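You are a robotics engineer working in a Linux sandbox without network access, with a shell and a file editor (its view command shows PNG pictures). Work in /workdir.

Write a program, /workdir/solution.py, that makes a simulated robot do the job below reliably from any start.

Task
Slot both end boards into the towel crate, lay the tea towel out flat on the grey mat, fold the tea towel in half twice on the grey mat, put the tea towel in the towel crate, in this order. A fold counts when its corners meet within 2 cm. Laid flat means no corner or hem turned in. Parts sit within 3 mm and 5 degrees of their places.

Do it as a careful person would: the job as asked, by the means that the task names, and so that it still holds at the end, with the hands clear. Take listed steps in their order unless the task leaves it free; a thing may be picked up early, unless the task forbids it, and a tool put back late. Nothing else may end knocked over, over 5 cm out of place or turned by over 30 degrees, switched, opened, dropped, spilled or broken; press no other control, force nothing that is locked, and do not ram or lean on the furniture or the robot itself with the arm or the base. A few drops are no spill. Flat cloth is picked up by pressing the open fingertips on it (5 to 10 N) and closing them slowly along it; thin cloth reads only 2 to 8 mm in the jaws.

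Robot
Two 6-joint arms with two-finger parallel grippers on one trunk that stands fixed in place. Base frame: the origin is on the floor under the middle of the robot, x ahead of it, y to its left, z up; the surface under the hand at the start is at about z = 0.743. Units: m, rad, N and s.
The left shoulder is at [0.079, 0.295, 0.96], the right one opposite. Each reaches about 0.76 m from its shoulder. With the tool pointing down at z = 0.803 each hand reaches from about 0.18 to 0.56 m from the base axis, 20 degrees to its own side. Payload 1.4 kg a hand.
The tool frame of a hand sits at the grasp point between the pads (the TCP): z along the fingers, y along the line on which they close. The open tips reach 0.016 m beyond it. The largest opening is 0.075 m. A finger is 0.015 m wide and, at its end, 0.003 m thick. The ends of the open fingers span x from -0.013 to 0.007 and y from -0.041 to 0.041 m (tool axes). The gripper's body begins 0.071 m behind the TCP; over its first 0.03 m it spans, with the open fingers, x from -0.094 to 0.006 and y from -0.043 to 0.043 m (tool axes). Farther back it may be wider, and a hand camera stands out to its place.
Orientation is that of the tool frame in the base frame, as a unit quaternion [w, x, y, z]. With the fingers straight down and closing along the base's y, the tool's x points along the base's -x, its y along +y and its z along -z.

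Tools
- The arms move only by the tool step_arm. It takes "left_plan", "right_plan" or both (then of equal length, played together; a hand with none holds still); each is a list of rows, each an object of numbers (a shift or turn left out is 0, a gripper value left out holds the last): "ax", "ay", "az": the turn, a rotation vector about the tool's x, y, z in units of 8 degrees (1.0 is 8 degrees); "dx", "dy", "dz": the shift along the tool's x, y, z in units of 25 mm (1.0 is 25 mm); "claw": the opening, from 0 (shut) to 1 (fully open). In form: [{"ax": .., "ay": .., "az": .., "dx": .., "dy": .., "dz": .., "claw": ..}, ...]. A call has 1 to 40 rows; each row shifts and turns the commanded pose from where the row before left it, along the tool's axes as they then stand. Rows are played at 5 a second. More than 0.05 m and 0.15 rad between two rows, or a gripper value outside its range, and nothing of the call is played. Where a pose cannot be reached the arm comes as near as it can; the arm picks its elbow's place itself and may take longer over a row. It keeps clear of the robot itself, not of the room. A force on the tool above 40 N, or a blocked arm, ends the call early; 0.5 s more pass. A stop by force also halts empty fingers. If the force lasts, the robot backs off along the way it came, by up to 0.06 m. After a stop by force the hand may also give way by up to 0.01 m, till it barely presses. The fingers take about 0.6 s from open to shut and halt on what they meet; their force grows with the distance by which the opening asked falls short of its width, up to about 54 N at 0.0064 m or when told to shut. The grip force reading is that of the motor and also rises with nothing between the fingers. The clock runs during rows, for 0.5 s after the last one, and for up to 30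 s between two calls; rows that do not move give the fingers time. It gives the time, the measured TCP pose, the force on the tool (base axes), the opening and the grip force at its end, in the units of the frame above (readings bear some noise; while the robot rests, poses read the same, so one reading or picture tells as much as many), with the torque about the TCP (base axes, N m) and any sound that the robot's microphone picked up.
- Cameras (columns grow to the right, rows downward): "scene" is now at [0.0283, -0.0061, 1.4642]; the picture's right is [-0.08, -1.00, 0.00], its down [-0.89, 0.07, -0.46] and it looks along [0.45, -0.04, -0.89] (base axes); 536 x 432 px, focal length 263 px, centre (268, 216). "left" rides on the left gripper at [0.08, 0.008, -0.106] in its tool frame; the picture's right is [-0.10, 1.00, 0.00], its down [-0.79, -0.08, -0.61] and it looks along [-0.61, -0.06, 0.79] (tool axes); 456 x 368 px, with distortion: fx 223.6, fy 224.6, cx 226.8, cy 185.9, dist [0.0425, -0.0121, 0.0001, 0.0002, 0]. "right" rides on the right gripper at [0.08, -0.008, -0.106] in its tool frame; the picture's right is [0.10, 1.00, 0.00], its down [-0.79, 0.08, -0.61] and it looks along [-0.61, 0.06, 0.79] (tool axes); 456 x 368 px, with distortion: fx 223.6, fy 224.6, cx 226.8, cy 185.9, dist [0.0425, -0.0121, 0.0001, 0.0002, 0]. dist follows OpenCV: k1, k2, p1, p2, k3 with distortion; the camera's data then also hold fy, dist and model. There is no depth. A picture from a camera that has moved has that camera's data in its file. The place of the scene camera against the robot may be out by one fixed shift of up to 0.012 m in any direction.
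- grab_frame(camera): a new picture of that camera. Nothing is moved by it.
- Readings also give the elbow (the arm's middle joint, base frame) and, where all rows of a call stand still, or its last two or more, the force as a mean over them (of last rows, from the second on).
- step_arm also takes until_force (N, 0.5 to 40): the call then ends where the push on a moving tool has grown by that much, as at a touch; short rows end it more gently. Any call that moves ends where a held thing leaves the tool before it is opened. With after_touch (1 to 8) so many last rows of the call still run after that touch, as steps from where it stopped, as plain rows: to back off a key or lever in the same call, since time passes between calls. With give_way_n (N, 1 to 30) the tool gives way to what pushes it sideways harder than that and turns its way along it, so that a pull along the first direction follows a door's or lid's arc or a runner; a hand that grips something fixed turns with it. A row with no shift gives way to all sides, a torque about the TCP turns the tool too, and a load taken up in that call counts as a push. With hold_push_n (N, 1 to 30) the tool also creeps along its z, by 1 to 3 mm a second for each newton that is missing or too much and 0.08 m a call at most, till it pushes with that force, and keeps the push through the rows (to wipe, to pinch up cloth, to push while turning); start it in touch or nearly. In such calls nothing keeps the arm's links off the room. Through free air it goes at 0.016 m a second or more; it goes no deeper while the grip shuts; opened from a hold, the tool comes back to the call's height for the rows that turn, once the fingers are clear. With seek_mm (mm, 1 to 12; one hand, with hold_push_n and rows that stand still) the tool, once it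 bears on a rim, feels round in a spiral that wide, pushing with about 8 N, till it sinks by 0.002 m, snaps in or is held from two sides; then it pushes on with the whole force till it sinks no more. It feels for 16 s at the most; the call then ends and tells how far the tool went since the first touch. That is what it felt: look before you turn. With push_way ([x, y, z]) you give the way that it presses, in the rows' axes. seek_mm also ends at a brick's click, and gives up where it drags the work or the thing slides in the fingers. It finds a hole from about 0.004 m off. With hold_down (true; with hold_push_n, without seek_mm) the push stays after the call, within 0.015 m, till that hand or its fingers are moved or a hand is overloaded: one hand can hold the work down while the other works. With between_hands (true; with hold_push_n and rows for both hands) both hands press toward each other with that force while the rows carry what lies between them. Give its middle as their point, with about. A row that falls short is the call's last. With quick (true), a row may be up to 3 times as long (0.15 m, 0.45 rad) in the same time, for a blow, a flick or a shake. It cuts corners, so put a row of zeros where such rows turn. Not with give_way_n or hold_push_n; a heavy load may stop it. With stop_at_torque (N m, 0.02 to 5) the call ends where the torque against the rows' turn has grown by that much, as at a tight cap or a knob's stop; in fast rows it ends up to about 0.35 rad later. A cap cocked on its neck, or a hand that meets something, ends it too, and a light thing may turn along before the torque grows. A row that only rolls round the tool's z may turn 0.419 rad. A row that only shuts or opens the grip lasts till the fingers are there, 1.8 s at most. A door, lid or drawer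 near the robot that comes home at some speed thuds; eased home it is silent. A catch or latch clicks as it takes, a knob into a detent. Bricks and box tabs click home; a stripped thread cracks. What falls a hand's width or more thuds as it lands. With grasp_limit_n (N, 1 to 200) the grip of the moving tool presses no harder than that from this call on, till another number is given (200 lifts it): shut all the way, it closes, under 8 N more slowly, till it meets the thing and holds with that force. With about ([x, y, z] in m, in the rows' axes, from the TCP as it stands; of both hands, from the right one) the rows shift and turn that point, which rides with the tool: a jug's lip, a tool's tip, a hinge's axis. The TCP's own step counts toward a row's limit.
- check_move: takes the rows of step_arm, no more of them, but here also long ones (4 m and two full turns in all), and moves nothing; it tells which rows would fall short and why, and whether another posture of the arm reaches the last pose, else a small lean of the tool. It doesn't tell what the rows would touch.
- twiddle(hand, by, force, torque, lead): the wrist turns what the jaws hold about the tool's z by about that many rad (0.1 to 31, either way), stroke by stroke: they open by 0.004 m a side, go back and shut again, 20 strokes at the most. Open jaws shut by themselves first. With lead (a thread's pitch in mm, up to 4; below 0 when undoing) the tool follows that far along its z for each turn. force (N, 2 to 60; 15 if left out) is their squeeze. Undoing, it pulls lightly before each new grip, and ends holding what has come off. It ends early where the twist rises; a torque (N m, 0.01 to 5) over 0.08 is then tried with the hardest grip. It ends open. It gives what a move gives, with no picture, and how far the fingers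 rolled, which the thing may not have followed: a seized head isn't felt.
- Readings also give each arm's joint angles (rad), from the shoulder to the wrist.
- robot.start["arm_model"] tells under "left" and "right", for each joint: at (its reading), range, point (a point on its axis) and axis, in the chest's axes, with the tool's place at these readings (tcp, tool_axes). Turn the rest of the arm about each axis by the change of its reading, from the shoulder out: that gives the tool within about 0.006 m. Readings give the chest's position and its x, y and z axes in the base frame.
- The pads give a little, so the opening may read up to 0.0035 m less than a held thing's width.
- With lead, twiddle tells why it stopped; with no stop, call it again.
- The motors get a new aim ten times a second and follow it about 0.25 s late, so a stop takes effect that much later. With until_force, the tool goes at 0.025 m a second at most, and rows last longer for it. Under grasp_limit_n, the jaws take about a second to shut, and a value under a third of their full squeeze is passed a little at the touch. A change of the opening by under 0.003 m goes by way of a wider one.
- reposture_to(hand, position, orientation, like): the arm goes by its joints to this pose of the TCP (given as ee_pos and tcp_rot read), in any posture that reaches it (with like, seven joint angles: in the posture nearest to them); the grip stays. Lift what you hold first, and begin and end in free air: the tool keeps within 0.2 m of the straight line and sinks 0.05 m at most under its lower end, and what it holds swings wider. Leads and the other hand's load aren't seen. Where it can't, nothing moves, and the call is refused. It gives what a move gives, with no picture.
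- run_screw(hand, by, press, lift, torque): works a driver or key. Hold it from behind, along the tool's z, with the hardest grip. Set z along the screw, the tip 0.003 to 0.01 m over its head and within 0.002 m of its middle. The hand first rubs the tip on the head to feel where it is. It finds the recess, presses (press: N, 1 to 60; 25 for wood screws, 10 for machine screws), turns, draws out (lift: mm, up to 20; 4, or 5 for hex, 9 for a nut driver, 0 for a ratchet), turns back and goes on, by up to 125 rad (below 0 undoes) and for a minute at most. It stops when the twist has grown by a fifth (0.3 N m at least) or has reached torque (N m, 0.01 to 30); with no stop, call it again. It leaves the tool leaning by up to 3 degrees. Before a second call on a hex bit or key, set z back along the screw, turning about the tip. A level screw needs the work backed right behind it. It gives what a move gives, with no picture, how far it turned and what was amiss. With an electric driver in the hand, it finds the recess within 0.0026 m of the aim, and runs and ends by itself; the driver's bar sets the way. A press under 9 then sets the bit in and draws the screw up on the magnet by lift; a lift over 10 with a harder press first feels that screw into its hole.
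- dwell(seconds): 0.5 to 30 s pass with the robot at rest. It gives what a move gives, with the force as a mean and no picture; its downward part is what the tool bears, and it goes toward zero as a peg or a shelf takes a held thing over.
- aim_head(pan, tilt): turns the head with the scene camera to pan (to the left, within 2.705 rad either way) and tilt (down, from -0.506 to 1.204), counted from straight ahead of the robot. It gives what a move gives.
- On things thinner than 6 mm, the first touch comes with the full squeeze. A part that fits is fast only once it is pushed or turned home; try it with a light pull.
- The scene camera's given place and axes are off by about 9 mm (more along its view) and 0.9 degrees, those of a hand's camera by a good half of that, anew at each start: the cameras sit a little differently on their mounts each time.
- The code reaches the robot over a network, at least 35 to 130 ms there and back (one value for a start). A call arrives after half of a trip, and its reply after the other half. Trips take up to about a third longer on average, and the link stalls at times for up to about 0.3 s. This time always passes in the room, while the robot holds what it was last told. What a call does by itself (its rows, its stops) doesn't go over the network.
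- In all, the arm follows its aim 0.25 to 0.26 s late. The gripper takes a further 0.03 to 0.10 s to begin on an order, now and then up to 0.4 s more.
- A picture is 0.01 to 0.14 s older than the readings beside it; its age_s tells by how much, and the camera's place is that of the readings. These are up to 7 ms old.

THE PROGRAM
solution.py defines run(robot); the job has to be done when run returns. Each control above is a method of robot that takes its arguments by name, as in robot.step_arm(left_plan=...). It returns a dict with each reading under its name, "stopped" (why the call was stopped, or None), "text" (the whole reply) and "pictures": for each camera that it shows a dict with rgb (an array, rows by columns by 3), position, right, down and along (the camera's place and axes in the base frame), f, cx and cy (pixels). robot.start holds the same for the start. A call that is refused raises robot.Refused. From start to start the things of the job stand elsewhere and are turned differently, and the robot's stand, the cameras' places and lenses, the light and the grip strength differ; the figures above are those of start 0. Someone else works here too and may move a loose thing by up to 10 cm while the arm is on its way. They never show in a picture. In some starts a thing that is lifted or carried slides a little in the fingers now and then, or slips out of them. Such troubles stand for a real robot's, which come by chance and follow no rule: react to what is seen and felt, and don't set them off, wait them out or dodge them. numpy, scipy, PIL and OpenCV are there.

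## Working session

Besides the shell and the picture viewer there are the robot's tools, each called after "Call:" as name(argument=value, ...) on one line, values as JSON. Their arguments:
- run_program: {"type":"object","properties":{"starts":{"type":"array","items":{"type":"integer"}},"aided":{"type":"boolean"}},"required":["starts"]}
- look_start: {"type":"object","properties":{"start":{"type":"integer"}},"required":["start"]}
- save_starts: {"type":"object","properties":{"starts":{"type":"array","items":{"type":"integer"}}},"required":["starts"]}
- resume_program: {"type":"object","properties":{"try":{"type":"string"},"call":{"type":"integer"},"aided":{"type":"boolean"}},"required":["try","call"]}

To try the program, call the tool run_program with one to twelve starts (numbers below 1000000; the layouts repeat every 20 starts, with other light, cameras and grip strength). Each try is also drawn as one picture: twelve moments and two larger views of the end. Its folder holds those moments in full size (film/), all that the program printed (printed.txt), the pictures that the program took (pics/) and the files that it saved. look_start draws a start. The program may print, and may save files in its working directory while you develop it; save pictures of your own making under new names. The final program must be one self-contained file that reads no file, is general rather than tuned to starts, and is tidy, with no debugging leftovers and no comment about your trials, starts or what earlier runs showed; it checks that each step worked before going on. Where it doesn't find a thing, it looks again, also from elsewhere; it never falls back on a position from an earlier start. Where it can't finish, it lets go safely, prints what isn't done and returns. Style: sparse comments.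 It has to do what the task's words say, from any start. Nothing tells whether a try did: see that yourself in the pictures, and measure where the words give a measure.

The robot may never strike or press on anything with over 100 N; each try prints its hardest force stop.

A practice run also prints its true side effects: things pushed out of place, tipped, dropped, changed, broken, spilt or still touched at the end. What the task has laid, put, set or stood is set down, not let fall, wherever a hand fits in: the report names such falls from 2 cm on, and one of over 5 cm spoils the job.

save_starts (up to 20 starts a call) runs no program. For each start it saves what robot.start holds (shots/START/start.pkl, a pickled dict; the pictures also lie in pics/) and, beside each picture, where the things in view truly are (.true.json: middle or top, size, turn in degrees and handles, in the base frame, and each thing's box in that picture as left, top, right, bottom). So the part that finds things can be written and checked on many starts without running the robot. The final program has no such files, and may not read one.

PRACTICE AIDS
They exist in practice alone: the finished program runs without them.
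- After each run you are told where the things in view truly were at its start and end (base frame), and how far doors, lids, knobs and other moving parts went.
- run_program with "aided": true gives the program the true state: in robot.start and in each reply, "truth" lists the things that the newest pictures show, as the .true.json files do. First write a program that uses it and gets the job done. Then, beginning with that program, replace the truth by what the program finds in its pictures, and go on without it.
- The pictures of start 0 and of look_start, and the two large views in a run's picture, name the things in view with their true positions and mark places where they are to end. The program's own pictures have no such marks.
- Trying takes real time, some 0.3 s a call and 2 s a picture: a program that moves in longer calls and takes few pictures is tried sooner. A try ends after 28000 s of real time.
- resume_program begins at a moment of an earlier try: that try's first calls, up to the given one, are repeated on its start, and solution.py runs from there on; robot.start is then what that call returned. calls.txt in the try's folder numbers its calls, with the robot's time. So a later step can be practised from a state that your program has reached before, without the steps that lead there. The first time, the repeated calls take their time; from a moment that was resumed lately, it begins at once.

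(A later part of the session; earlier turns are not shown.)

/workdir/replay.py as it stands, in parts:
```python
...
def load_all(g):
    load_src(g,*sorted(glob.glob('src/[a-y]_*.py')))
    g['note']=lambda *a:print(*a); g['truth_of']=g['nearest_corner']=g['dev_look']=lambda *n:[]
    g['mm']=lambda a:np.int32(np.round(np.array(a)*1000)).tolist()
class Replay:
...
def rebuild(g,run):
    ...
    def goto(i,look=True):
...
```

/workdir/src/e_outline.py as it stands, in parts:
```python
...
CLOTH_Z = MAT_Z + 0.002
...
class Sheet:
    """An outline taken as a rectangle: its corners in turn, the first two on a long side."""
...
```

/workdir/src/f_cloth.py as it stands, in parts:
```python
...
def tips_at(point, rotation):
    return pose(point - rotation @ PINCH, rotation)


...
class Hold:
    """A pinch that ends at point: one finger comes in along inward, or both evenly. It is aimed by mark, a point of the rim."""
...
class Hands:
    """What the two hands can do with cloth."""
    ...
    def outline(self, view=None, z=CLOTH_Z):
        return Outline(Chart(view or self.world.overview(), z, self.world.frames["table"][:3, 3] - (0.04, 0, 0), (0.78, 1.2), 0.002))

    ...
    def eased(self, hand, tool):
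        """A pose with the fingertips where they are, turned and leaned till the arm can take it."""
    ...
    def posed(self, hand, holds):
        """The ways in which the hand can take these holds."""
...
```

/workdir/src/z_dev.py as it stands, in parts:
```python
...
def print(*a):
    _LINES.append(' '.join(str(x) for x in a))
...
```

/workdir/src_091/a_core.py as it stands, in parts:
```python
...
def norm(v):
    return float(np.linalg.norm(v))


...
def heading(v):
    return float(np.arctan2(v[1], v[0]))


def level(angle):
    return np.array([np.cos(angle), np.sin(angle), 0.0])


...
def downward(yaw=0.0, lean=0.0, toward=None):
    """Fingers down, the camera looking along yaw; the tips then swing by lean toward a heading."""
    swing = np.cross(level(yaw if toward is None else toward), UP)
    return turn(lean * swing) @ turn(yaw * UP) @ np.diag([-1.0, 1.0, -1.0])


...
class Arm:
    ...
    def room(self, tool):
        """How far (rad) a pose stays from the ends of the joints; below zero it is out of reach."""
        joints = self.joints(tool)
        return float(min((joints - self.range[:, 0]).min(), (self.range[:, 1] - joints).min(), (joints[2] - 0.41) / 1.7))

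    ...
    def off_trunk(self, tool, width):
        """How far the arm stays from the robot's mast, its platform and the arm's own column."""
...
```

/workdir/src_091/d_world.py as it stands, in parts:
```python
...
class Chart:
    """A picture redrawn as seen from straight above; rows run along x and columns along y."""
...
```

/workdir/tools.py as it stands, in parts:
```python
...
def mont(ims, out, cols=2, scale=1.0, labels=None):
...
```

View /workdir/tmp/v.png

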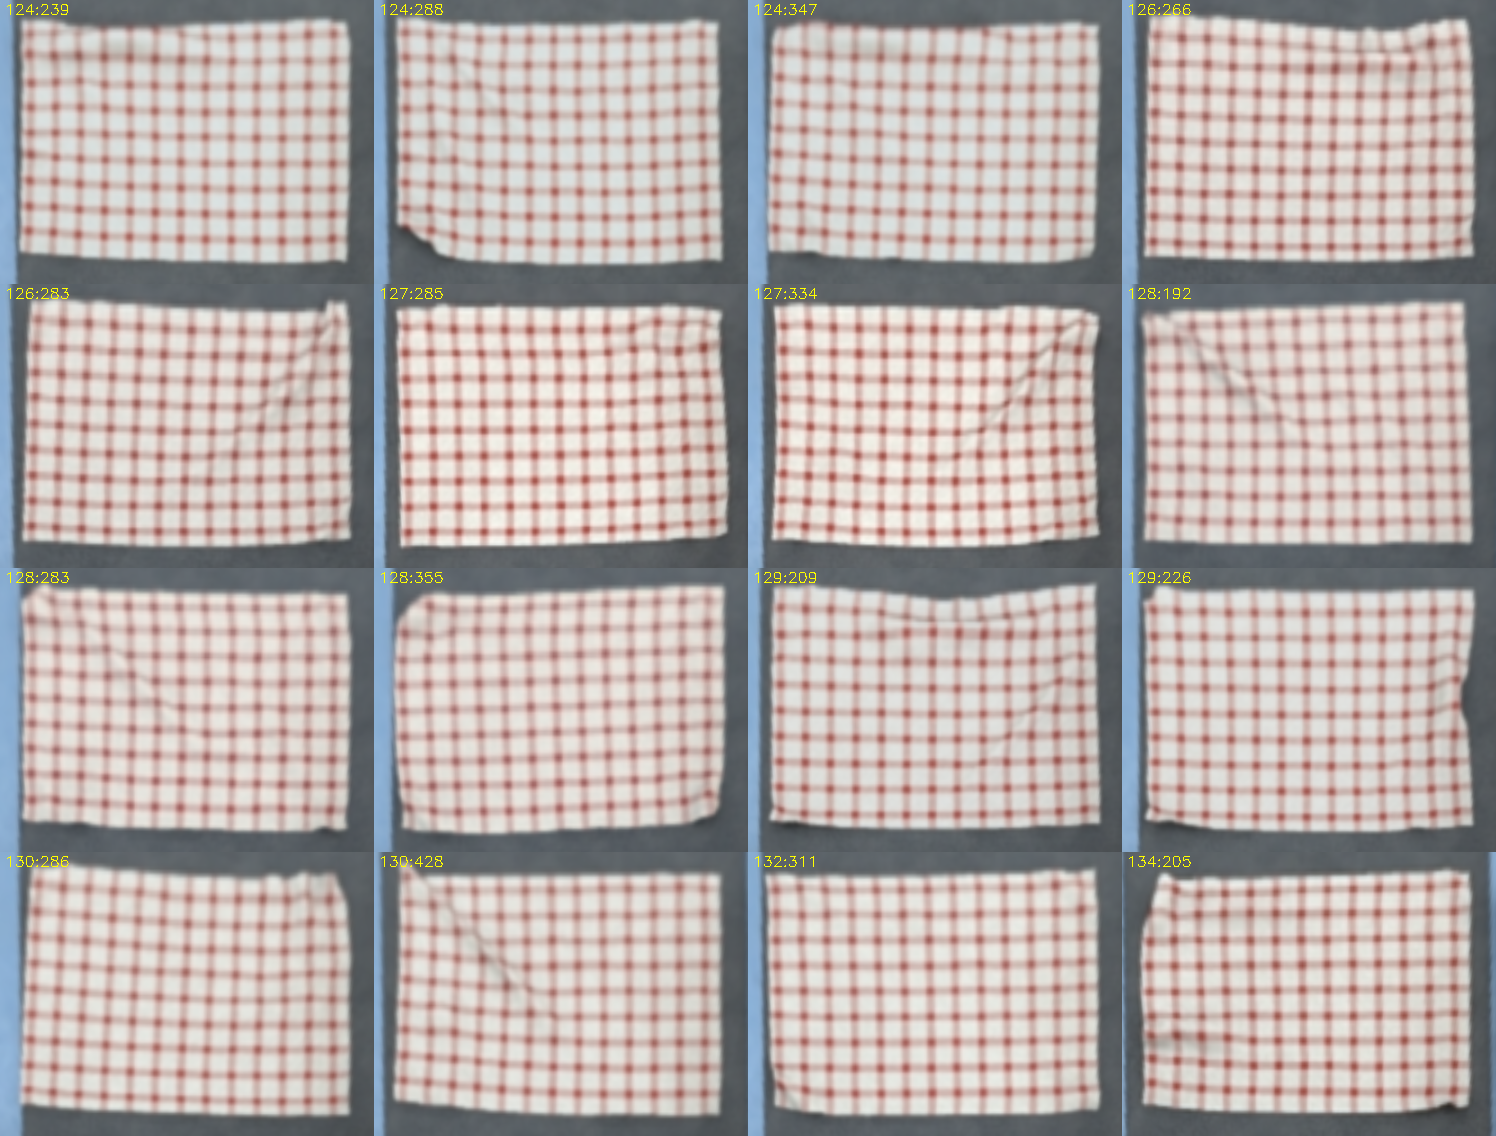

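```bash
cd /workdir && cat > tmp/t90.py <<'E'
from replay import *
import pickle
from scipy.optimize import minimize
load_all(globals()); note=lambda *a:None
R=pickle.load(open('tmp/relays.pkl','rb')); cur=None
H=np.array([.2215,.1565])
def zones(sh,toward):
    rim=sh.outline.rim[:,:2]; c0=sh.centre[:2]; a0=heading(sh.axes[1])
    def loc(p): 
        return (rim-p[:2])@np.array([level(p[2]/.2+np.pi/2)[:2],level(p[2]/.2)[:2]]).T
    def cost(p):
        d=(H-np.abs(loc(p))).min(1); return np.where(d>0,np.log1p((d/.002)**2),(d/.002)**2*.5).mean()
    p=min((minimize(cost,x0,method='Nelder-Mead',options=dict(xatol=2e-4,fatol=1e-3,initial_simplex=x0+np.r_[np.zeros((1,3)),np.eye(3)*.004])) for x0 in [np.r_[c0+(dx,0),a0*.2] for dx in (-.008,.008)]),key=lambda r:r.fun+(r.x[0]*(1 if toward else -1))*5).x
    q=loc(p); d=(H-np.abs(q)).min(1); s=-1 if toward else 1; z={}
    for n,(a,b) in dict(HL=(1,s),HR=(-1,s),TL=(1,-s),TR=(-1,-s)).items(): z[n]=np.linalg.norm(q-H*(a,b),axis=1).min()
    side=(H-np.abs(q)).argmin(1)
    for n,m in dict(H=(side==1)&(q[:,1]*s>0)&(abs(q[:,0])<.15),T=(side==1)&(q[:,1]*s<0)&(abs(q[:,0])<.15),L=(side==0)&(q[:,0]>0)&(abs(q[:,1])<.11),R=(side==0)&(q[:,0]<0)&(abs(q[:,1])<.11)).items(): z[n]=d[m].max(initial=0)
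    return {k:1000*v for k,v in z.items()}
for r in R:
    if r['run']!=cur: cur=r['run']; L,b,w,goto=rebuild(globals(),cur)
    v=goto(r['after']['i']); sh=Sheet(Hands(w).outline(v)); r['z']=zones(sh,r['toward'])
    ch=Chart(v,CLOTH_Z,sh.centre,(.36,.48),.0016); r['im']=np.uint8(ch.rgb.clip(0,255))[::-1,::-1].copy()
pickle.dump(R,open('tmp/relays2.pkl','wb'))
E
cat > tmp/t91.py <<'E'
import pickle,numpy as np
R=pickle.load(open('tmp/relays2.pkl','rb'))
Z=['HL','HR','H','L','R','TL','TR','T']
for tw in (False,True):
    S=[r for r in R if r['toward']==tw and r['before']['share']>.8]
    print('toward' if tw else 'away',len(S),'   % >11mm:',*Z)
    for k in [k for k in S[0]['V'] if len({r['V'][k] for r in S})>1]:
        for v in sorted({r['V'][k] for r in S}):
            T=[r for r in S if r['V'][k]==v]
            print('  %8s %6s n%3d'%(k,v,len(T)),*['%3d'%(100*np.mean([r['z'][z]>11 for r in T])) for z in Z],' share %.3f'%np.mean([r['after']['share'] for r in T]),'flat',sum(r['after']['flat'] for r in T))
    for lo,hi in ((.8,.92),(.92,.98),(.98,1.02),(1.02,2)):
        T=[r for r in S if lo<r['before']['share']<=hi]
        if T: print('  %8s %6s n%3d'%('before',lo,len(T)),*['%3d'%(100*np.mean([r['z'][z]>11 for r in T])) for z in Z],' share %.3f'%np.mean([r['after']['share'] for r in T]),'flat',sum(r['after']['flat'] for r in T))
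E
./py tmp/t90.py && python3 tmp/t91.py
```

```text
away 70    % >11mm: HL HR H L R TL TR T
    arrive  0.018 n 11  27  54  36  45  36  45  54   9  share 0.990 flat 2
    arrive   0.04 n 27  55  40  40  48  48  59  66  14  share 0.995 flat 2
    arrive   0.06 n 32  50  53  15  56  50  50  62   9  share 1.000 flat 3
   retreat      0 n 40  52  50  25  52  47  50  62  12  share 0.999 flat 3
   retreat   0.02 n 30  43  46  33  50  46  56  63  10  share 0.994 flat 4
     inset  0.005 n 34  50  50  29  52  44  61  64  11  share 0.997 flat 2
     inset   0.02 n 36  47  47  27  50  50  44  61  11  share 0.996 flat 5
     askew      0 n 46  56  50  36  47  39  39  60  10  share 1.001 flat 4
     askew      1 n 24  33  45  12  58  62  79  66  12  share 0.989 flat 3
      taut      0 n 41  39  56  26  43  56  43  68   7  share 0.999 flat 4
      taut  0.007 n 29  62  37  31  62  34  65  55  17  share 0.994 flat 3
      drag  0.004 n 38  50  57  39  55  44  50  60  10  share 0.993 flat 2
      drag  0.022 n 32  46  37  15  46  50  56  65  12  share 1.000 flat 5
    before    0.8 n 17  58  35  35  58  35  64  52   5  share 0.995 flat 4
    before   0.92 n 23  65  56  43  69  43  60  69   8  share 0.987 flat 1
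    before   0.98 n 20  25  45  15  35  65  45  75  25  share 0.999 flat 1
    before   1.02 n 10  40  60  10  30  40  30  40   0  share 1.017 flat 1
toward 68    % >11mm: HL HR H L R TL TR T
    arrive  0.018 n 13  76  92  38  53  53  53  69  15  share 0.975 flat 1
    arrive   0.04 n 34  47  76  50  52  73  55  50  29  share 0.961 flat 3
    arrive   0.06 n 21  66  80  42  57  66  57  66   4  share 0.971 flat 1
   retreat      0 n 33  57  75  45  54  63  54  54  12  share 0.966 flat 3
   retreat   0.02 n 35  60  85  45  54  71  57  62  25  share 0.967 flat 2
     inset  0.005 n 34  61  88  55  58  70  61  64  20  share 0.958 flat 1
     inset   0.02 n 34  55  73  35  50  64  50  52  17  share 0.976 flat 4
     askew      0 n 37  70  75  45  59  48  37  45   5  share 0.980 flat 5
     askew      1 n 31  45  87  45  48  90  77  74  35  share 0.951 flat 0
      taut      0 n 26  76  84  46  65  61  53  61  11  share 0.962 flat 0
      taut  0.007 n 42  47  78  45  47  71  57  57  23  share 0.970 flat 5
      drag  0.004 n 37  75  91  64  64  78  59  62  16  share 0.951 flat 1
      drag  0.022 n 31  38  67  22  41  54  51  54  22  share 0.986 flat 4
    before    0.8 n  3  66 100  66  33 100  66  66  33  share 0.930 flat 0
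    before   0.92 n 32  59  84  53  62  68  53  59  25  share 0.957 flat 2
    before   0.98 n 27  62  77  44  55  62  59  62  14  share 0.972 flat 1
    before   1.02 n  6  33  66   0  16  66  50  33   0  share 1.012 flat 2
```

```bash
cd /workdir && cat > tmp/t92.py <<'E'
from replay import *
import pickle
R=pickle.load(open('tmp/relays2.pkl','rb'))
S=[r for r in R if eval(sys.argv[1],dict(r['V'],toward=r['toward'],before=r['before']['share'],after=r['after']['share'],flat=r['after']['flat']))][:int(sys.argv[2])]
mont([r['im'] for r in S],'tmp/v.png',6,float(sys.argv[3]),['%s:%d%s '%(r['run'][-3:],r['after']['i'],'*'*r['after']['flat'])+' '.join('%g'%r['V'][k] for k in sys.argv[4:]) for r in S])
E
./py tmp/t92.py "not toward and askew==0 and before>.8 and after<1.015" 24 0.85 arrive drag
```

```text
(no output)
```

View /workdir/tmp/v.png

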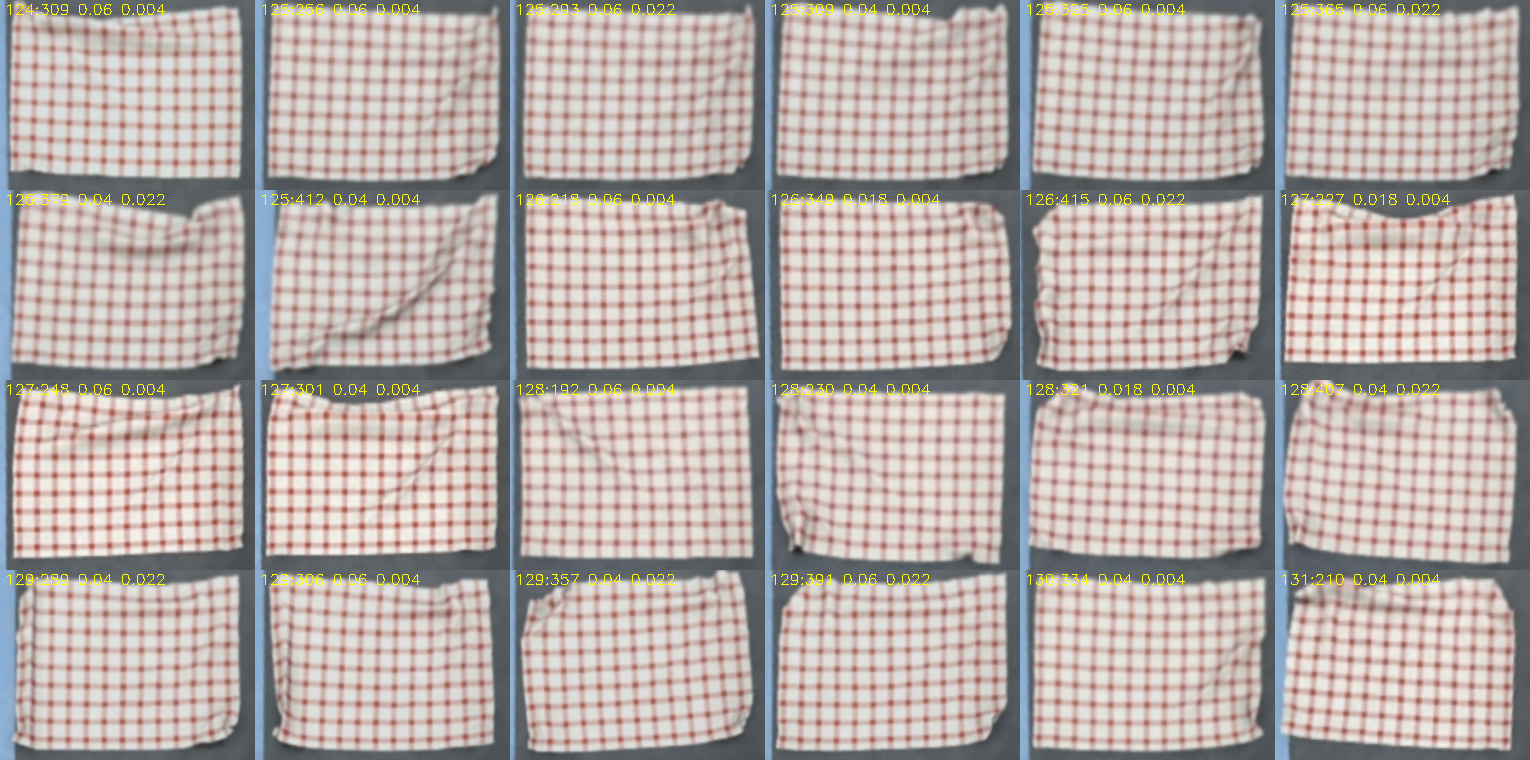

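```bash
cd /workdir && cat > tmp/t93.py <<'E'
from replay import *
load_all(globals()); note=lambda *a:None
ims=[];lab=[]
for a in sys.argv[1:]:
    run,cam,lo,hi=a.split(':'); L,b,w,goto=rebuild(globals(),run); last=-9
    for i in range(int(lo),int(hi)):
        if L[i][0]=='grab_frame' and L[i][1]['camera']==cam:
            if i-last>8:
                ims.append(L[i][2]['pictures'][cam]['rgb'][60:300,90:370].copy()); lab.append(run[-3:]+':%d x%.2f'%(i,L[i][2].get(cam+'_ee_pos',[0])[0]))
            last=i
mont(ims,'tmp/v.png',4,1.3,lab)
E
./py tmp/t93.py 093_start125:right:240:370 093_start128:left:175:240
```

```text
(no output)
```

View /workdir/tmp/v.png

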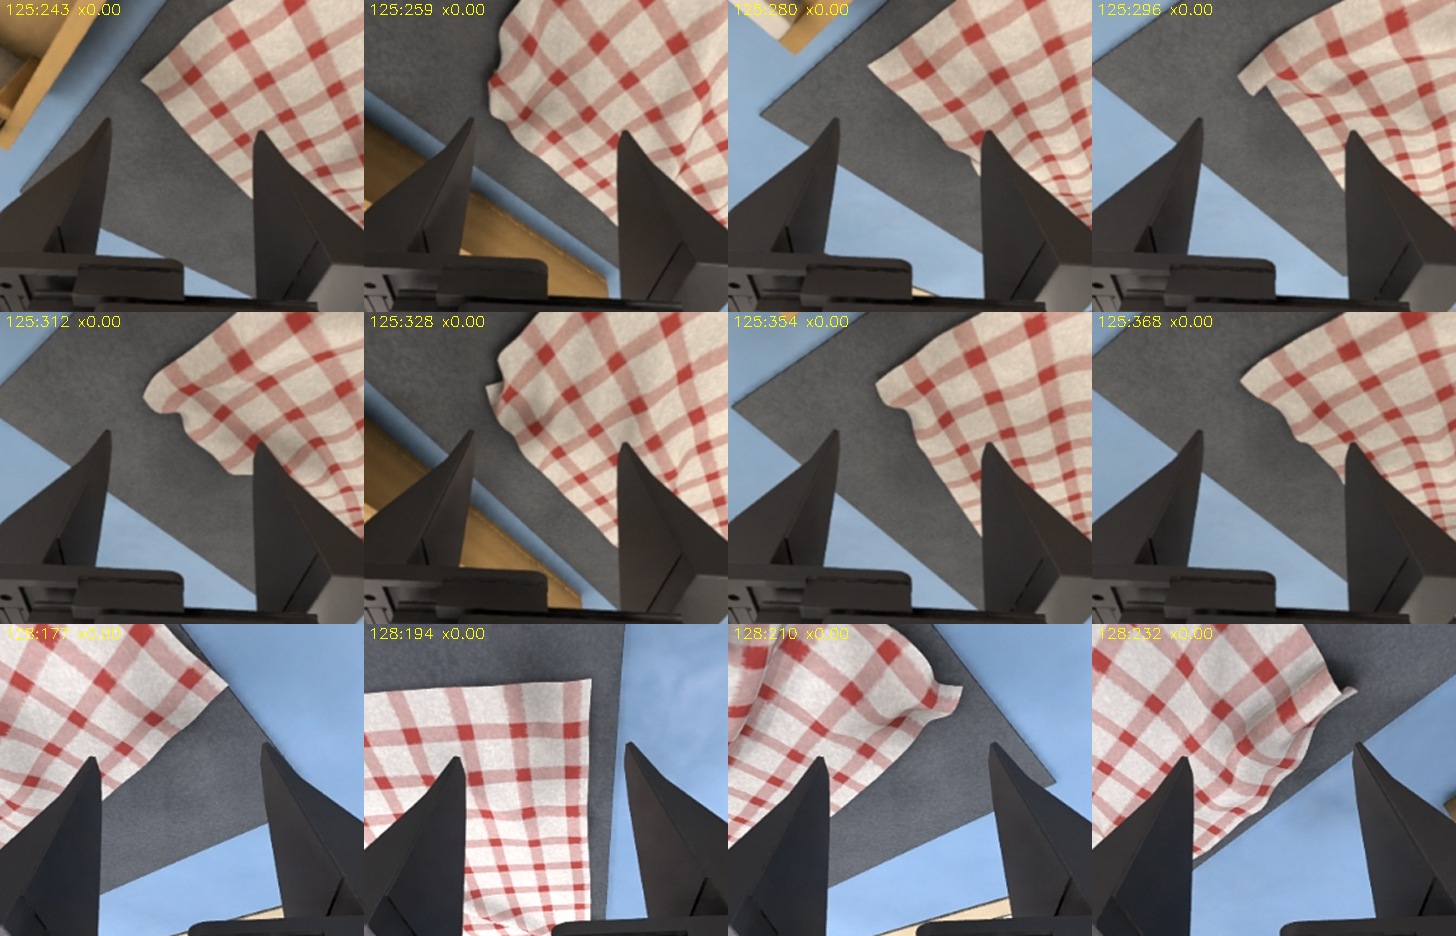

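```bash
cd /workdir && cat src/b_motion.py && grep -n "def downward" -A8 src/a_core.py && grep -n "class Drift" -A60 src/a_core.py
```

```text
# ---------------------------------------------------------------- motion

OPENING = 0.075
EMPTY = 0.0008
CRUISE = 0.92
ROW_KEYS = ("dx", "dy", "dz", "ax", "ay", "az")
ROW_UNITS = np.repeat([0.025, np.radians(8)], 3)


class Halted(Failed):
    """A move ended before its last row."""


def row_between(a, b):
    step = inverse(a) @ b
    return dict(zip(ROW_KEYS, (np.r_[step[:3, 3], turn_vector(step[:3, :3])] / ROW_UNITS).round(5).tolist()))


def row_step(row):
    values = ROW_UNITS * [row.get(key, 0.0) for key in ROW_KEYS]
    return pose(values[:3], turn(values[3:]))


def subdivided(tracks, longest):
    """Puts in rows wherever a step of a hand shifts or turns farther than one row may."""
    finer = {hand: track[:1] for hand, track in tracks.items()}
    for legs in zip(*(zip(track, track[1:]) for track in tracks.values())):
        count = int(max(max(gap(a[0], b[0]) / longest) for a, b in legs)) + 1
        for track, ((a, _), (b, width)) in zip(finer.values(), legs):
            track += [(blend(a, b, part / count), width) for part in range(1, count + 1)]
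    return finer


def paced(paths, speed, spin):
    """Resamples the hands' paths together into one pose a row."""
    legs = max(map(len, paths.values())) - 1
    paths = {hand: path + path[-1:] * (legs + 1 - len(path)) for hand, path in paths.items()}
    seconds = [max(max(np.divide(gap(*path[leg:leg + 2]), (speed, spin))) for path in paths.values()) + 1e-6 for leg in range(legs)]
    clock = np.r_[0, np.cumsum(seconds)]
    places = np.interp(np.linspace(0, clock[-1], int(5 * clock[-1]) + 2)[1:], clock, np.arange(legs + 1)).clip(0, legs - 1e-9)
    return {hand: [blend(*path[int(place):int(place) + 2], place % 1) for place in places] for hand, path in paths.items()}


class Body:
    """The robot, moved through true poses in the base frame."""

    def __init__(self, robot):
        self.robot = robot
        self.state = robot.start
        chest = pose(self.state["chest position"], np.array(self.state["chest axes"]).T)
        self.arms = {hand: Arm(robot.start["arm_model"][hand], chest) for hand in HANDS}
        self.drift = {hand: Drift(arm) for hand, arm in self.arms.items()}
        self.command = {hand: self.told(hand) for hand in HANDS}

    def told(self, hand):
        w, x, y, z = self.state[hand + "_tcp_rot"]
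        return pose(self.state[hand + "_ee_pos"], Rotation.from_quat([x, y, z, w]).as_matrix())

    def tool(self, hand):
        return self.drift[hand].true(self.told(hand))

    def aim(self, hand):
        return self.drift[hand].true(self.command[hand])

    def width(self, hand):
        return self.state[hand + "_grip_width"]

    def grips(self, hand):
        return self.width(hand) > EMPTY and (self.width(hand) < 0.01 or self.state[hand + "_grip_force"] > 3)

    def force(self, hand):
        return np.array(self.state[hand + "_wrist_force"])

    def look(self, camera):
        return View(self.robot.grab_frame(camera=camera)["pictures"][camera])

    def play(self, rows, **options):
        """Plays rows of step_arm and returns why they ended early, if they did."""
        try:
            self.state = self.robot.step_arm(**{hand + "_plan": plan for hand, plan in rows.items()}, **options)
        except self.robot.Refused as refusal:
            raise Failed(f"a move was refused: {refusal}") from refusal
        reason = self.state["stopped"] or next((f"{key}: {self.state[key]}" for key in self.state if "out of reach" in key), None)
        for hand, plan in rows.items():
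            self.command[hand] = self.told(hand) if reason else np.linalg.multi_dot([self.command[hand], *map(row_step, plan)])
        return reason

    def jaws(self, widths, **options):
        self.play({hand: [{"claw": width / OPENING}, {}] for hand, width in widths.items()}, **options)

    def step(self, tracks, **options):
        """Plays one row for each pose and opening (None keeps it) of the hands' tracks."""
        tracks = {hand: [(self.arms[hand].nearest(self.drift[hand].told(tool)), width) for tool, width in track] for hand, track in tracks.items()}
        longest = np.array([0.048, 0.145]) * (3 if options.get("quick") else 1)
        while any(tracks.values()):
            tracks = subdivided({hand: [(self.command[hand], None), *track] for hand, track in tracks.items()}, longest)
            rows = {hand: [row_between(last, told) | ({} if width is None else {"claw": float(np.clip(width / OPENING, 0, 1))})
                           for (last, _), (told, width) in zip(track, track[1:41])] for hand, track in tracks.items()}
            holding = [hand for hand in HANDS if self.grips(hand)]
            reason = self.play(rows, **options)
            if reason and ("left the tool" not in reason or any(self.width(hand) < EMPTY for hand in holding)):
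                raise Halted(reason)
            played = int(re.search(r"\d+", f"{reason} 40")[0])
            tracks = {hand: track[1 + max(played, 1):] for hand, track in tracks.items()}

    def follow(self, paths, speed=0.2, spin=0.6, width=None, **options):
        """Leads the hands together through their lists of poses."""
        paths = paced({hand: [self.aim(hand), *path] for hand, path in paths.items()}, speed, spin)
        widths = width if isinstance(width, dict) else dict.fromkeys(paths, width)
        self.step({hand: [(tool, widths[hand]) for tool in path] for hand, path in paths.items()}, **options)

    def move(self, hand, *path, **options):
        self.follow({hand: path}, **options)

    def sink(self, hand, push):
        """How far below a surface the command must lie for the soft arm to push with that force."""
        return 0.003 + 0.0042 * push * norm((self.told(hand)[:3, 3] - self.arms[hand].base)[:2])

    def astray(self, hand):
        """How far, sideways, the hand has come to rest from its command."""
        return at((self.told(hand) - self.command[hand])[:3, 3], 0.0)

    def room(self, hand, tool):
        return self.arms[hand].room(self.drift[hand].told(tool))

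    def off_trunk(self, hand, tool, width=0.0):
        return self.arms[hand].off_trunk(self.drift[hand].told(tool), width)

    def in_reach(self, hand, goal, about=(0, 0, 0)):
        """The pose, leaned about a point of the tool as far as the arm's reach or the trunk demands."""
        arm, point = self.arms[hand], apply(goal, about)
        swing = np.cross(level(arm.bearing(point)), UP)
        found = []
        for lean in np.radians([*range(0, -27 * int(point[0] < 0.35), -3), *range(0, 110, 2)]):
            rotation = turn(lean * swing) @ goal[:3, :3]
            leaned = pose(point - rotation @ about, rotation)
            if arm.room(leaned) > 0 and self.room(hand, leaned) > 0.08:
                found.append((self.off_trunk(hand, leaned, self.width(hand)), leaned))
                if found[-1][0] > 0.01 or len(found) > 9:
                    break
        if not found:
            raise Failed(f"the {hand} hand cannot reach {point.round(2)}")
        return max(found, key=lambda option: option[0])[1]

    def risen(self, hand, tool):
        return self.in_reach(hand, shifted(tool, UP * (CRUISE - tool[2, 3]))) if tool[2, 3] < CRUISE else tool

    def waiting(self, hand, swivel=0.0):
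        angle = SIDE[hand] * swivel
        return pose(at(self.arms[hand].base + 0.29 * level(angle), 0.97), downward(angle))

    def route(self, hand, *stops):
        """Joint-wise from stop to stop, kept at the cruising height."""
        arm = self.arms[hand]
        joints = [arm.joints(stop) for stop in stops]
        between = [arm.forward(q) for a, b in zip(joints, joints[1:]) for q in np.linspace(a, b, 12 // (len(stops) - 1) + 1)[1:]]
        return [self.risen(hand, tool) if tool[2, 3] < CRUISE - 0.01 else tool for tool in between]

    def between_arms(self, paths):
        """The least gap between the arms along paths of equal length."""
        return float(apart(*(np.array([self.arms[hand].balls(tool, self.width(hand)) for tool in paths.get(hand, [self.tool(hand)])])
                             for hand in HANDS)).min())

    def clearance(self, paths):
        trunk = min(self.off_trunk(hand, tool, self.width(hand)) for hand, path in paths.items() for tool in path)
        return min(trunk, self.between_arms(paths) - 0.008)

    def aloft(self, tools):
        """Poses at the cruising height over these, moved aside where the arms would meet there."""
        for aside in (0.0, 0.03, 0.06, 0.09):
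            risen = {hand: self.risen(hand, shifted(tool, (0, SIDE[hand] * aside, 0))) for hand, tool in tools.items()}
            if self.between_arms({hand: [tool] for hand, tool in risen.items()}) > 0.04:
                break
        return risen

    def travel(self, goals, width=None, speed=0.22):
        """Up, across and down to the goals, by the first way that keeps the arms clear."""
        starts, ends = self.aloft({hand: self.aim(hand) for hand in goals}), self.aloft(goals)
        enough = min(0.015, self.clearance({hand: [starts[hand], ends[hand]] for hand in goals}) - 0.004)
        ways = []
        for detours, late in itertools.product(((), HANDS[:1], HANDS[1:], HANDS), (None, *HANDS)):
            paths = {}
            for hand in goals:
                route = self.route(hand, starts[hand], *[self.waiting(hand)] * (hand in detours), ends[hand])
                paths[hand] = [starts[hand]] * 8 + route if hand == late else [starts[hand]] + route + route[-1:] * 7
            ways.append((self.clearance(paths), paths))
            if ways[-1][0] > enough:
                break
        room, paths = max(ways, key=lambda way: way[0])
        if room < enough - 0.02:
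            raise Failed("the arms have no clear way")
        self.follow({hand: path + [goals[hand]] for hand, path in paths.items()}, speed=speed, spin=0.68, width=width)

    def park(self, hands=HANDS):
        goals = {hand: self.waiting(hand, 1.1) for hand in hands}
        goals = {hand: goal for hand, goal in goals.items() if gap(self.tool(hand), goal)[0] > 0.06}
        if goals:
            self.travel(goals)
91:def downward(yaw=0.0, lean=0.0, toward=None):
92-    """Fingers down, the camera looking along yaw; the tips then swing by lean toward a heading."""
93-    swing = np.cross(level(yaw if toward is None else toward), UP)
94-    return turn(lean * swing) @ turn(yaw * UP) @ np.diag([-1.0, 1.0, -1.0])
95-
96-
97-# ---------------------------------------------------------------- kinematics
98-
99-class Arm:
193:class Drift:
194-    """A Kalman filter for how far a hand lies from its readings: tool, joint zeros, sag and arm base."""
195-
196-    def __init__(self, arm, wrist=(0.0, 0.0)):
197-        self.arm = arm
198-        self.settled = False
199-        self.values = np.r_[-0.0007, 0, -0.0018, np.zeros(6), wrist, 0, np.radians([-1.2, -0.6, -1.9, -5.7]), 0.002, 0, -0.003, 0, -0.015, 0]
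200-        spread = np.r_[0.0006, 0.0006, 0.0015, np.radians([0.4, 0.4, 0.4, 0.7, 0.7, 0.7, 2, 2, 2, 1, 1, 1, 1.5]),
201-                       0.014, 0.012, 0.003, 0.006, 0.006, 0.015]
202-        self.doubt = np.diag(spread ** 2)
203-        self.noise = np.diag(np.r_[np.full(3, 0.0007), np.full(3, 0.002)] ** 2)
204-
205-    def slopes(self, told):
206-        points, axes, _ = self.arm.chain(self.arm.joints(told))
207-        swings = np.c_[np.cross(axes, told[:3, 3] - points), axes].T
208-        levers = np.cross(axes, apply(told, (-0.044, 0, -0.1)) - points)[:, 2]
209-        base = np.eye(6)
210-        base[:3, 3:] = np.cross(np.eye(3), told[:3, 3] - self.arm.base).T
211-        return np.hstack([np.kron(np.eye(2), told[:3, :3]), swings, (swings * levers)[:, 1:5], base])
212-
213-    def true(self, told):
214-        return nudged(told, self.slopes(told) @ self.values)
215-
216-    def told(self, true):
217-        guess = nudged(true, -self.slopes(true) @ self.values)
218-        return nudged(true, -self.slopes(guess) @ self.values)
219-
220-    def covariance(self, told):
221-        slopes = self.slopes(told)
222-        return slopes @ self.doubt @ slopes.T + self.noise
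223-
224-    def learn(self, told, change, left_over):
225-        """Takes in that the hand was found off by change, with that covariance left over."""
226-        before = self.covariance(told)
227-        gain = self.doubt @ self.slopes(told).T @ np.linalg.inv(before)
228-        self.values = self.values + gain @ change
229-        self.doubt = self.doubt - gain @ (before - left_over) @ gain.T
230-
231-
232-# ---------------------------------------------------------------- pictures
233-
234-class View:
235-    """A picture, freed of lens distortion, with the pose of its camera."""
236-
237-    def __init__(self, picture):
238-        self.lens = np.array([[picture["f"], 0, picture["cx"] - 0.5],
239-                              [0, picture.get("fy", picture["f"]), picture["cy"] - 0.5], [0, 0, 1.0]])
240-        self.rgb = np.ascontiguousarray(picture["rgb"], np.uint8)
241-        if picture.get("dist") is not None:
242-            size = self.rgb.shape[1::-1]
243-            maps = cv2.initUndistortRectifyMap(self.lens, np.array(picture["dist"], float), None, self.lens, size, cv2.CV_32FC1)
244-            self.rgb = cv2.remap(self.rgb, *maps, cv2.INTER_CUBIC, borderMode=cv2.BORDER_REPLICATE)
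245-        axes = np.array([picture["right"], picture["down"], picture["along"]]).T
246-        self.told = pose(picture["position"], Rotation.from_matrix(axes).as_matrix())
247-        self.pose = self.told
248-        self.smooth = cv2.GaussianBlur(self.rgb.astype(np.float32), (0, 0), 0.7)
249-        self.hidden = np.zeros(self.rgb.shape[:2], np.uint8)
250-        self.agreement = 0.0
251-
252-    def project(self, points, camera=None):
253-        local = apply(inverse(self.pose if camera is None else camera), points)
```

```bash
cd /workdir && cat > tmp/t94.py <<'E'
from replay import *
load_all(globals()); note=lambda *a:None
L,b,w,goto=rebuild(globals(),'093_start125'); goto(256); H=Hands(w)
for hand,y in (('left',.15),('right',-.26)):
    for inw,xs in ((-1,(.53,.54,.55,.56,.57,.58,.6)),(1,(.21,.23,.25,.27,.29))):
        print(hand,inw,[(x,[(o.sides[0],round(np.degrees(np.arcsin(o.rotation[2,0])))) for o in sorted(H.posed(hand,[Hold(np.array([x+inw*.05,y,0]),np.array([inw,0,0.]),.042)]),key=lambda o:o.cost)[:1]]) for x in xs])
    for side in (-1,1):
        for x in (.14,.17,.2,.23):
            t=tips_at(np.array([x,y,1.05]),downward(side*np.pi/2))
            try:
                e=H.eased(hand,t); print('  ',hand,side,x,np.round(e[:3,2],2),np.round(e[:3,1],2),round(b.room(hand,e),2),round(b.off_trunk(hand,e,0),3))
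            except Failed as f: print('  ',hand,side,x,f)
E
./py tmp/t94.py; cat tmp/x17.py | head -20; cat tmp/x_common.py | head -30
```

```text
left -1 [(0.53, [(1, -5)]), (0.54, [(1, -5)]), (0.55, [(1, -5)]), (0.56, [(1, -10)]), (0.57, [(1, -15)]), (0.58, [(-1, 0)]), (0.6, [(-1, 15)])]
left 1 [(0.21, [(-1, -5)]), (0.23, [(-1, -5)]), (0.25, [(-1, -5)]), (0.27, [(-1, -5)]), (0.29, [(-1, -5)])]
   left -1 0.14 [ 0.19 -0.36 -0.91] [0.98 0.04 0.19] 0.09 0.04
   left -1 0.17 [ 0.22 -0.3  -0.93] [0.97 0.03 0.22] 0.1 0.036
   left -1 0.2 [ 0.23 -0.25 -0.94] [0.97 0.03 0.23] 0.1 0.045
   left -1 0.23 [ 0.23 -0.2  -0.95] [0.97 0.02 0.23] 0.1 0.064
   left 1 0.14 [ 0.26 -0.49 -0.83] [-0.78  0.39 -0.48] 0.09 0.053
   left 1 0.17 [ 0.24 -0.33 -0.91] [-0.87  0.34 -0.35] 0.09 0.025
   left 1 0.2 [ 0.23 -0.25 -0.94] [-0.92  0.25 -0.3 ] 0.09 0.019
   left 1 0.23 [ 0.21 -0.18 -0.96] [-0.9   0.36 -0.26] 0.08 0.031
right -1 [(0.53, [(-1, -5)]), (0.54, [(-1, -5)]), (0.55, [(-1, -5)]), (0.56, [(-1, -5)]), (0.57, [(-1, -5)]), (0.58, [(-1, -5)]), (0.6, [(1, -5)])]
right 1 [(0.21, [(1, -5)]), (0.23, [(1, -5)]), (0.25, [(1, -5)]), (0.27, [(1, -5)]), (0.29, [(1, -5)])]
   right -1 0.14 the right hand cannot reach [ 0.14 -0.26  1.05]
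   right -1 0.17 the right hand cannot reach [ 0.17 -0.26  1.05]
   right -1 0.2 [ 0.48  0.14 -0.87] [ 0.88 -0.04  0.48] 0.1 0.076
   right -1 0.23 [ 0.36  0.09 -0.93] [ 0.93 -0.02  0.36] 0.1 0.081
   right 1 0.14 the right hand cannot reach [ 0.14 -0.26  1.05]
   right 1 0.17 the right hand cannot reach [ 0.17 -0.26  1.05]
   right 1 0.2 [ 0.42  0.12 -0.9 ] [-0.91  0.03 -0.42] 0.1 0.089
   right 1 0.23 [ 0.33  0.08 -0.94] [-0.94  0.01 -0.33] 0.1 0.1

def run(robot):
    b,w=resumed(robot); J=Joiner(w); La=Laundry(w,J); H=La.hands; F=La.folder; _IDX[:]=[1,2,3,0]
    def state(done):
        La.done=done; b.park(); v=w.overview(); dev_state(La,v); done and print('!',_LINES[-1]); return La.sheet(v,2*done or 1)
    sh=state(3); H.look_down('right',sh.centre+(.03,.05,0))
    for push in (1,2,5):
        lt,rt,rb,lb=_T(La)
        H.stroke('right',at(rb-.045*sh.axes[0]-.04*sh.axes[1],.755),.012*sh.axes[0],push); print('!',_LINES[-1],mm(_T(La)[3]-lb))
        H.look_down('right',sh.centre+(.03,.05,0)); sh=state(3)

r=np.radians
PINCH=np.array([0.004,0,TIP])
def tip_pose(p,R): return pose(p-R@PINCH,R)
def mm(a): return np.int32(np.round(np.array(a)*1000)).tolist()
class X:
    def __init__(s,robot):
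        s.b=Body(robot); s.w=World(s.b); s.robot=robot
    def towel(s): return [t for t in SPY.truth if t['name']=='tea towel'][0]
    def corners(s): return np.array(s.towel()['own_corners'])
    def tip(s,h): return apply(s.b.tool(h),PINCH)
    def rep(s,tag,*hs):
        note(tag,*[(h[0],mm(s.tip(h)),s.b.force(h).tolist(),s.b.width(h)) for h in hs],mm(s.corners()),s.towel()['lies_open'])
    def A(s,h,p,yaw=None,lean=0,toward=None):
        yaw=s.b.arms[h].bearing(p) if yaw is None else yaw
        return s.b.in_reach(h,tip_pose(np.array(p,float),downward(yaw,lean,toward)),PINCH)
    def stance(s,h,p,yaws,pref=0.):
        a=s.b.arms[h]; best=None; o=s.b.arms[OTHER[h]].balls(s.b.tool(OTHER[h]),0.01)
        for yaw in yaws:
            for lean in r(np.arange(-25,41,5)):
                T=tip_pose(p,downward(yaw,lean))
                if min(a.room(T),a.room(shifted(T,UP*.06)))<0.06: continue
                B=a.balls(T,.04)
                c=abs(lean-pref)+50*max(0,.015-a.off_trunk(B))+50*max(0,.01-apart(B,o))+0.1*abs(a.joints(T)[5])
                if best is None or c<best[0]: best=(c,T)
        return best[1] if best else s.A(h,p)
    def pinch(s,goals,width=0.04,push=6,look=True):
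        b=s.b
        b.travel({h:shifted(T,UP*.06) for h,T in goals.items()},width=width)
        if look:
```

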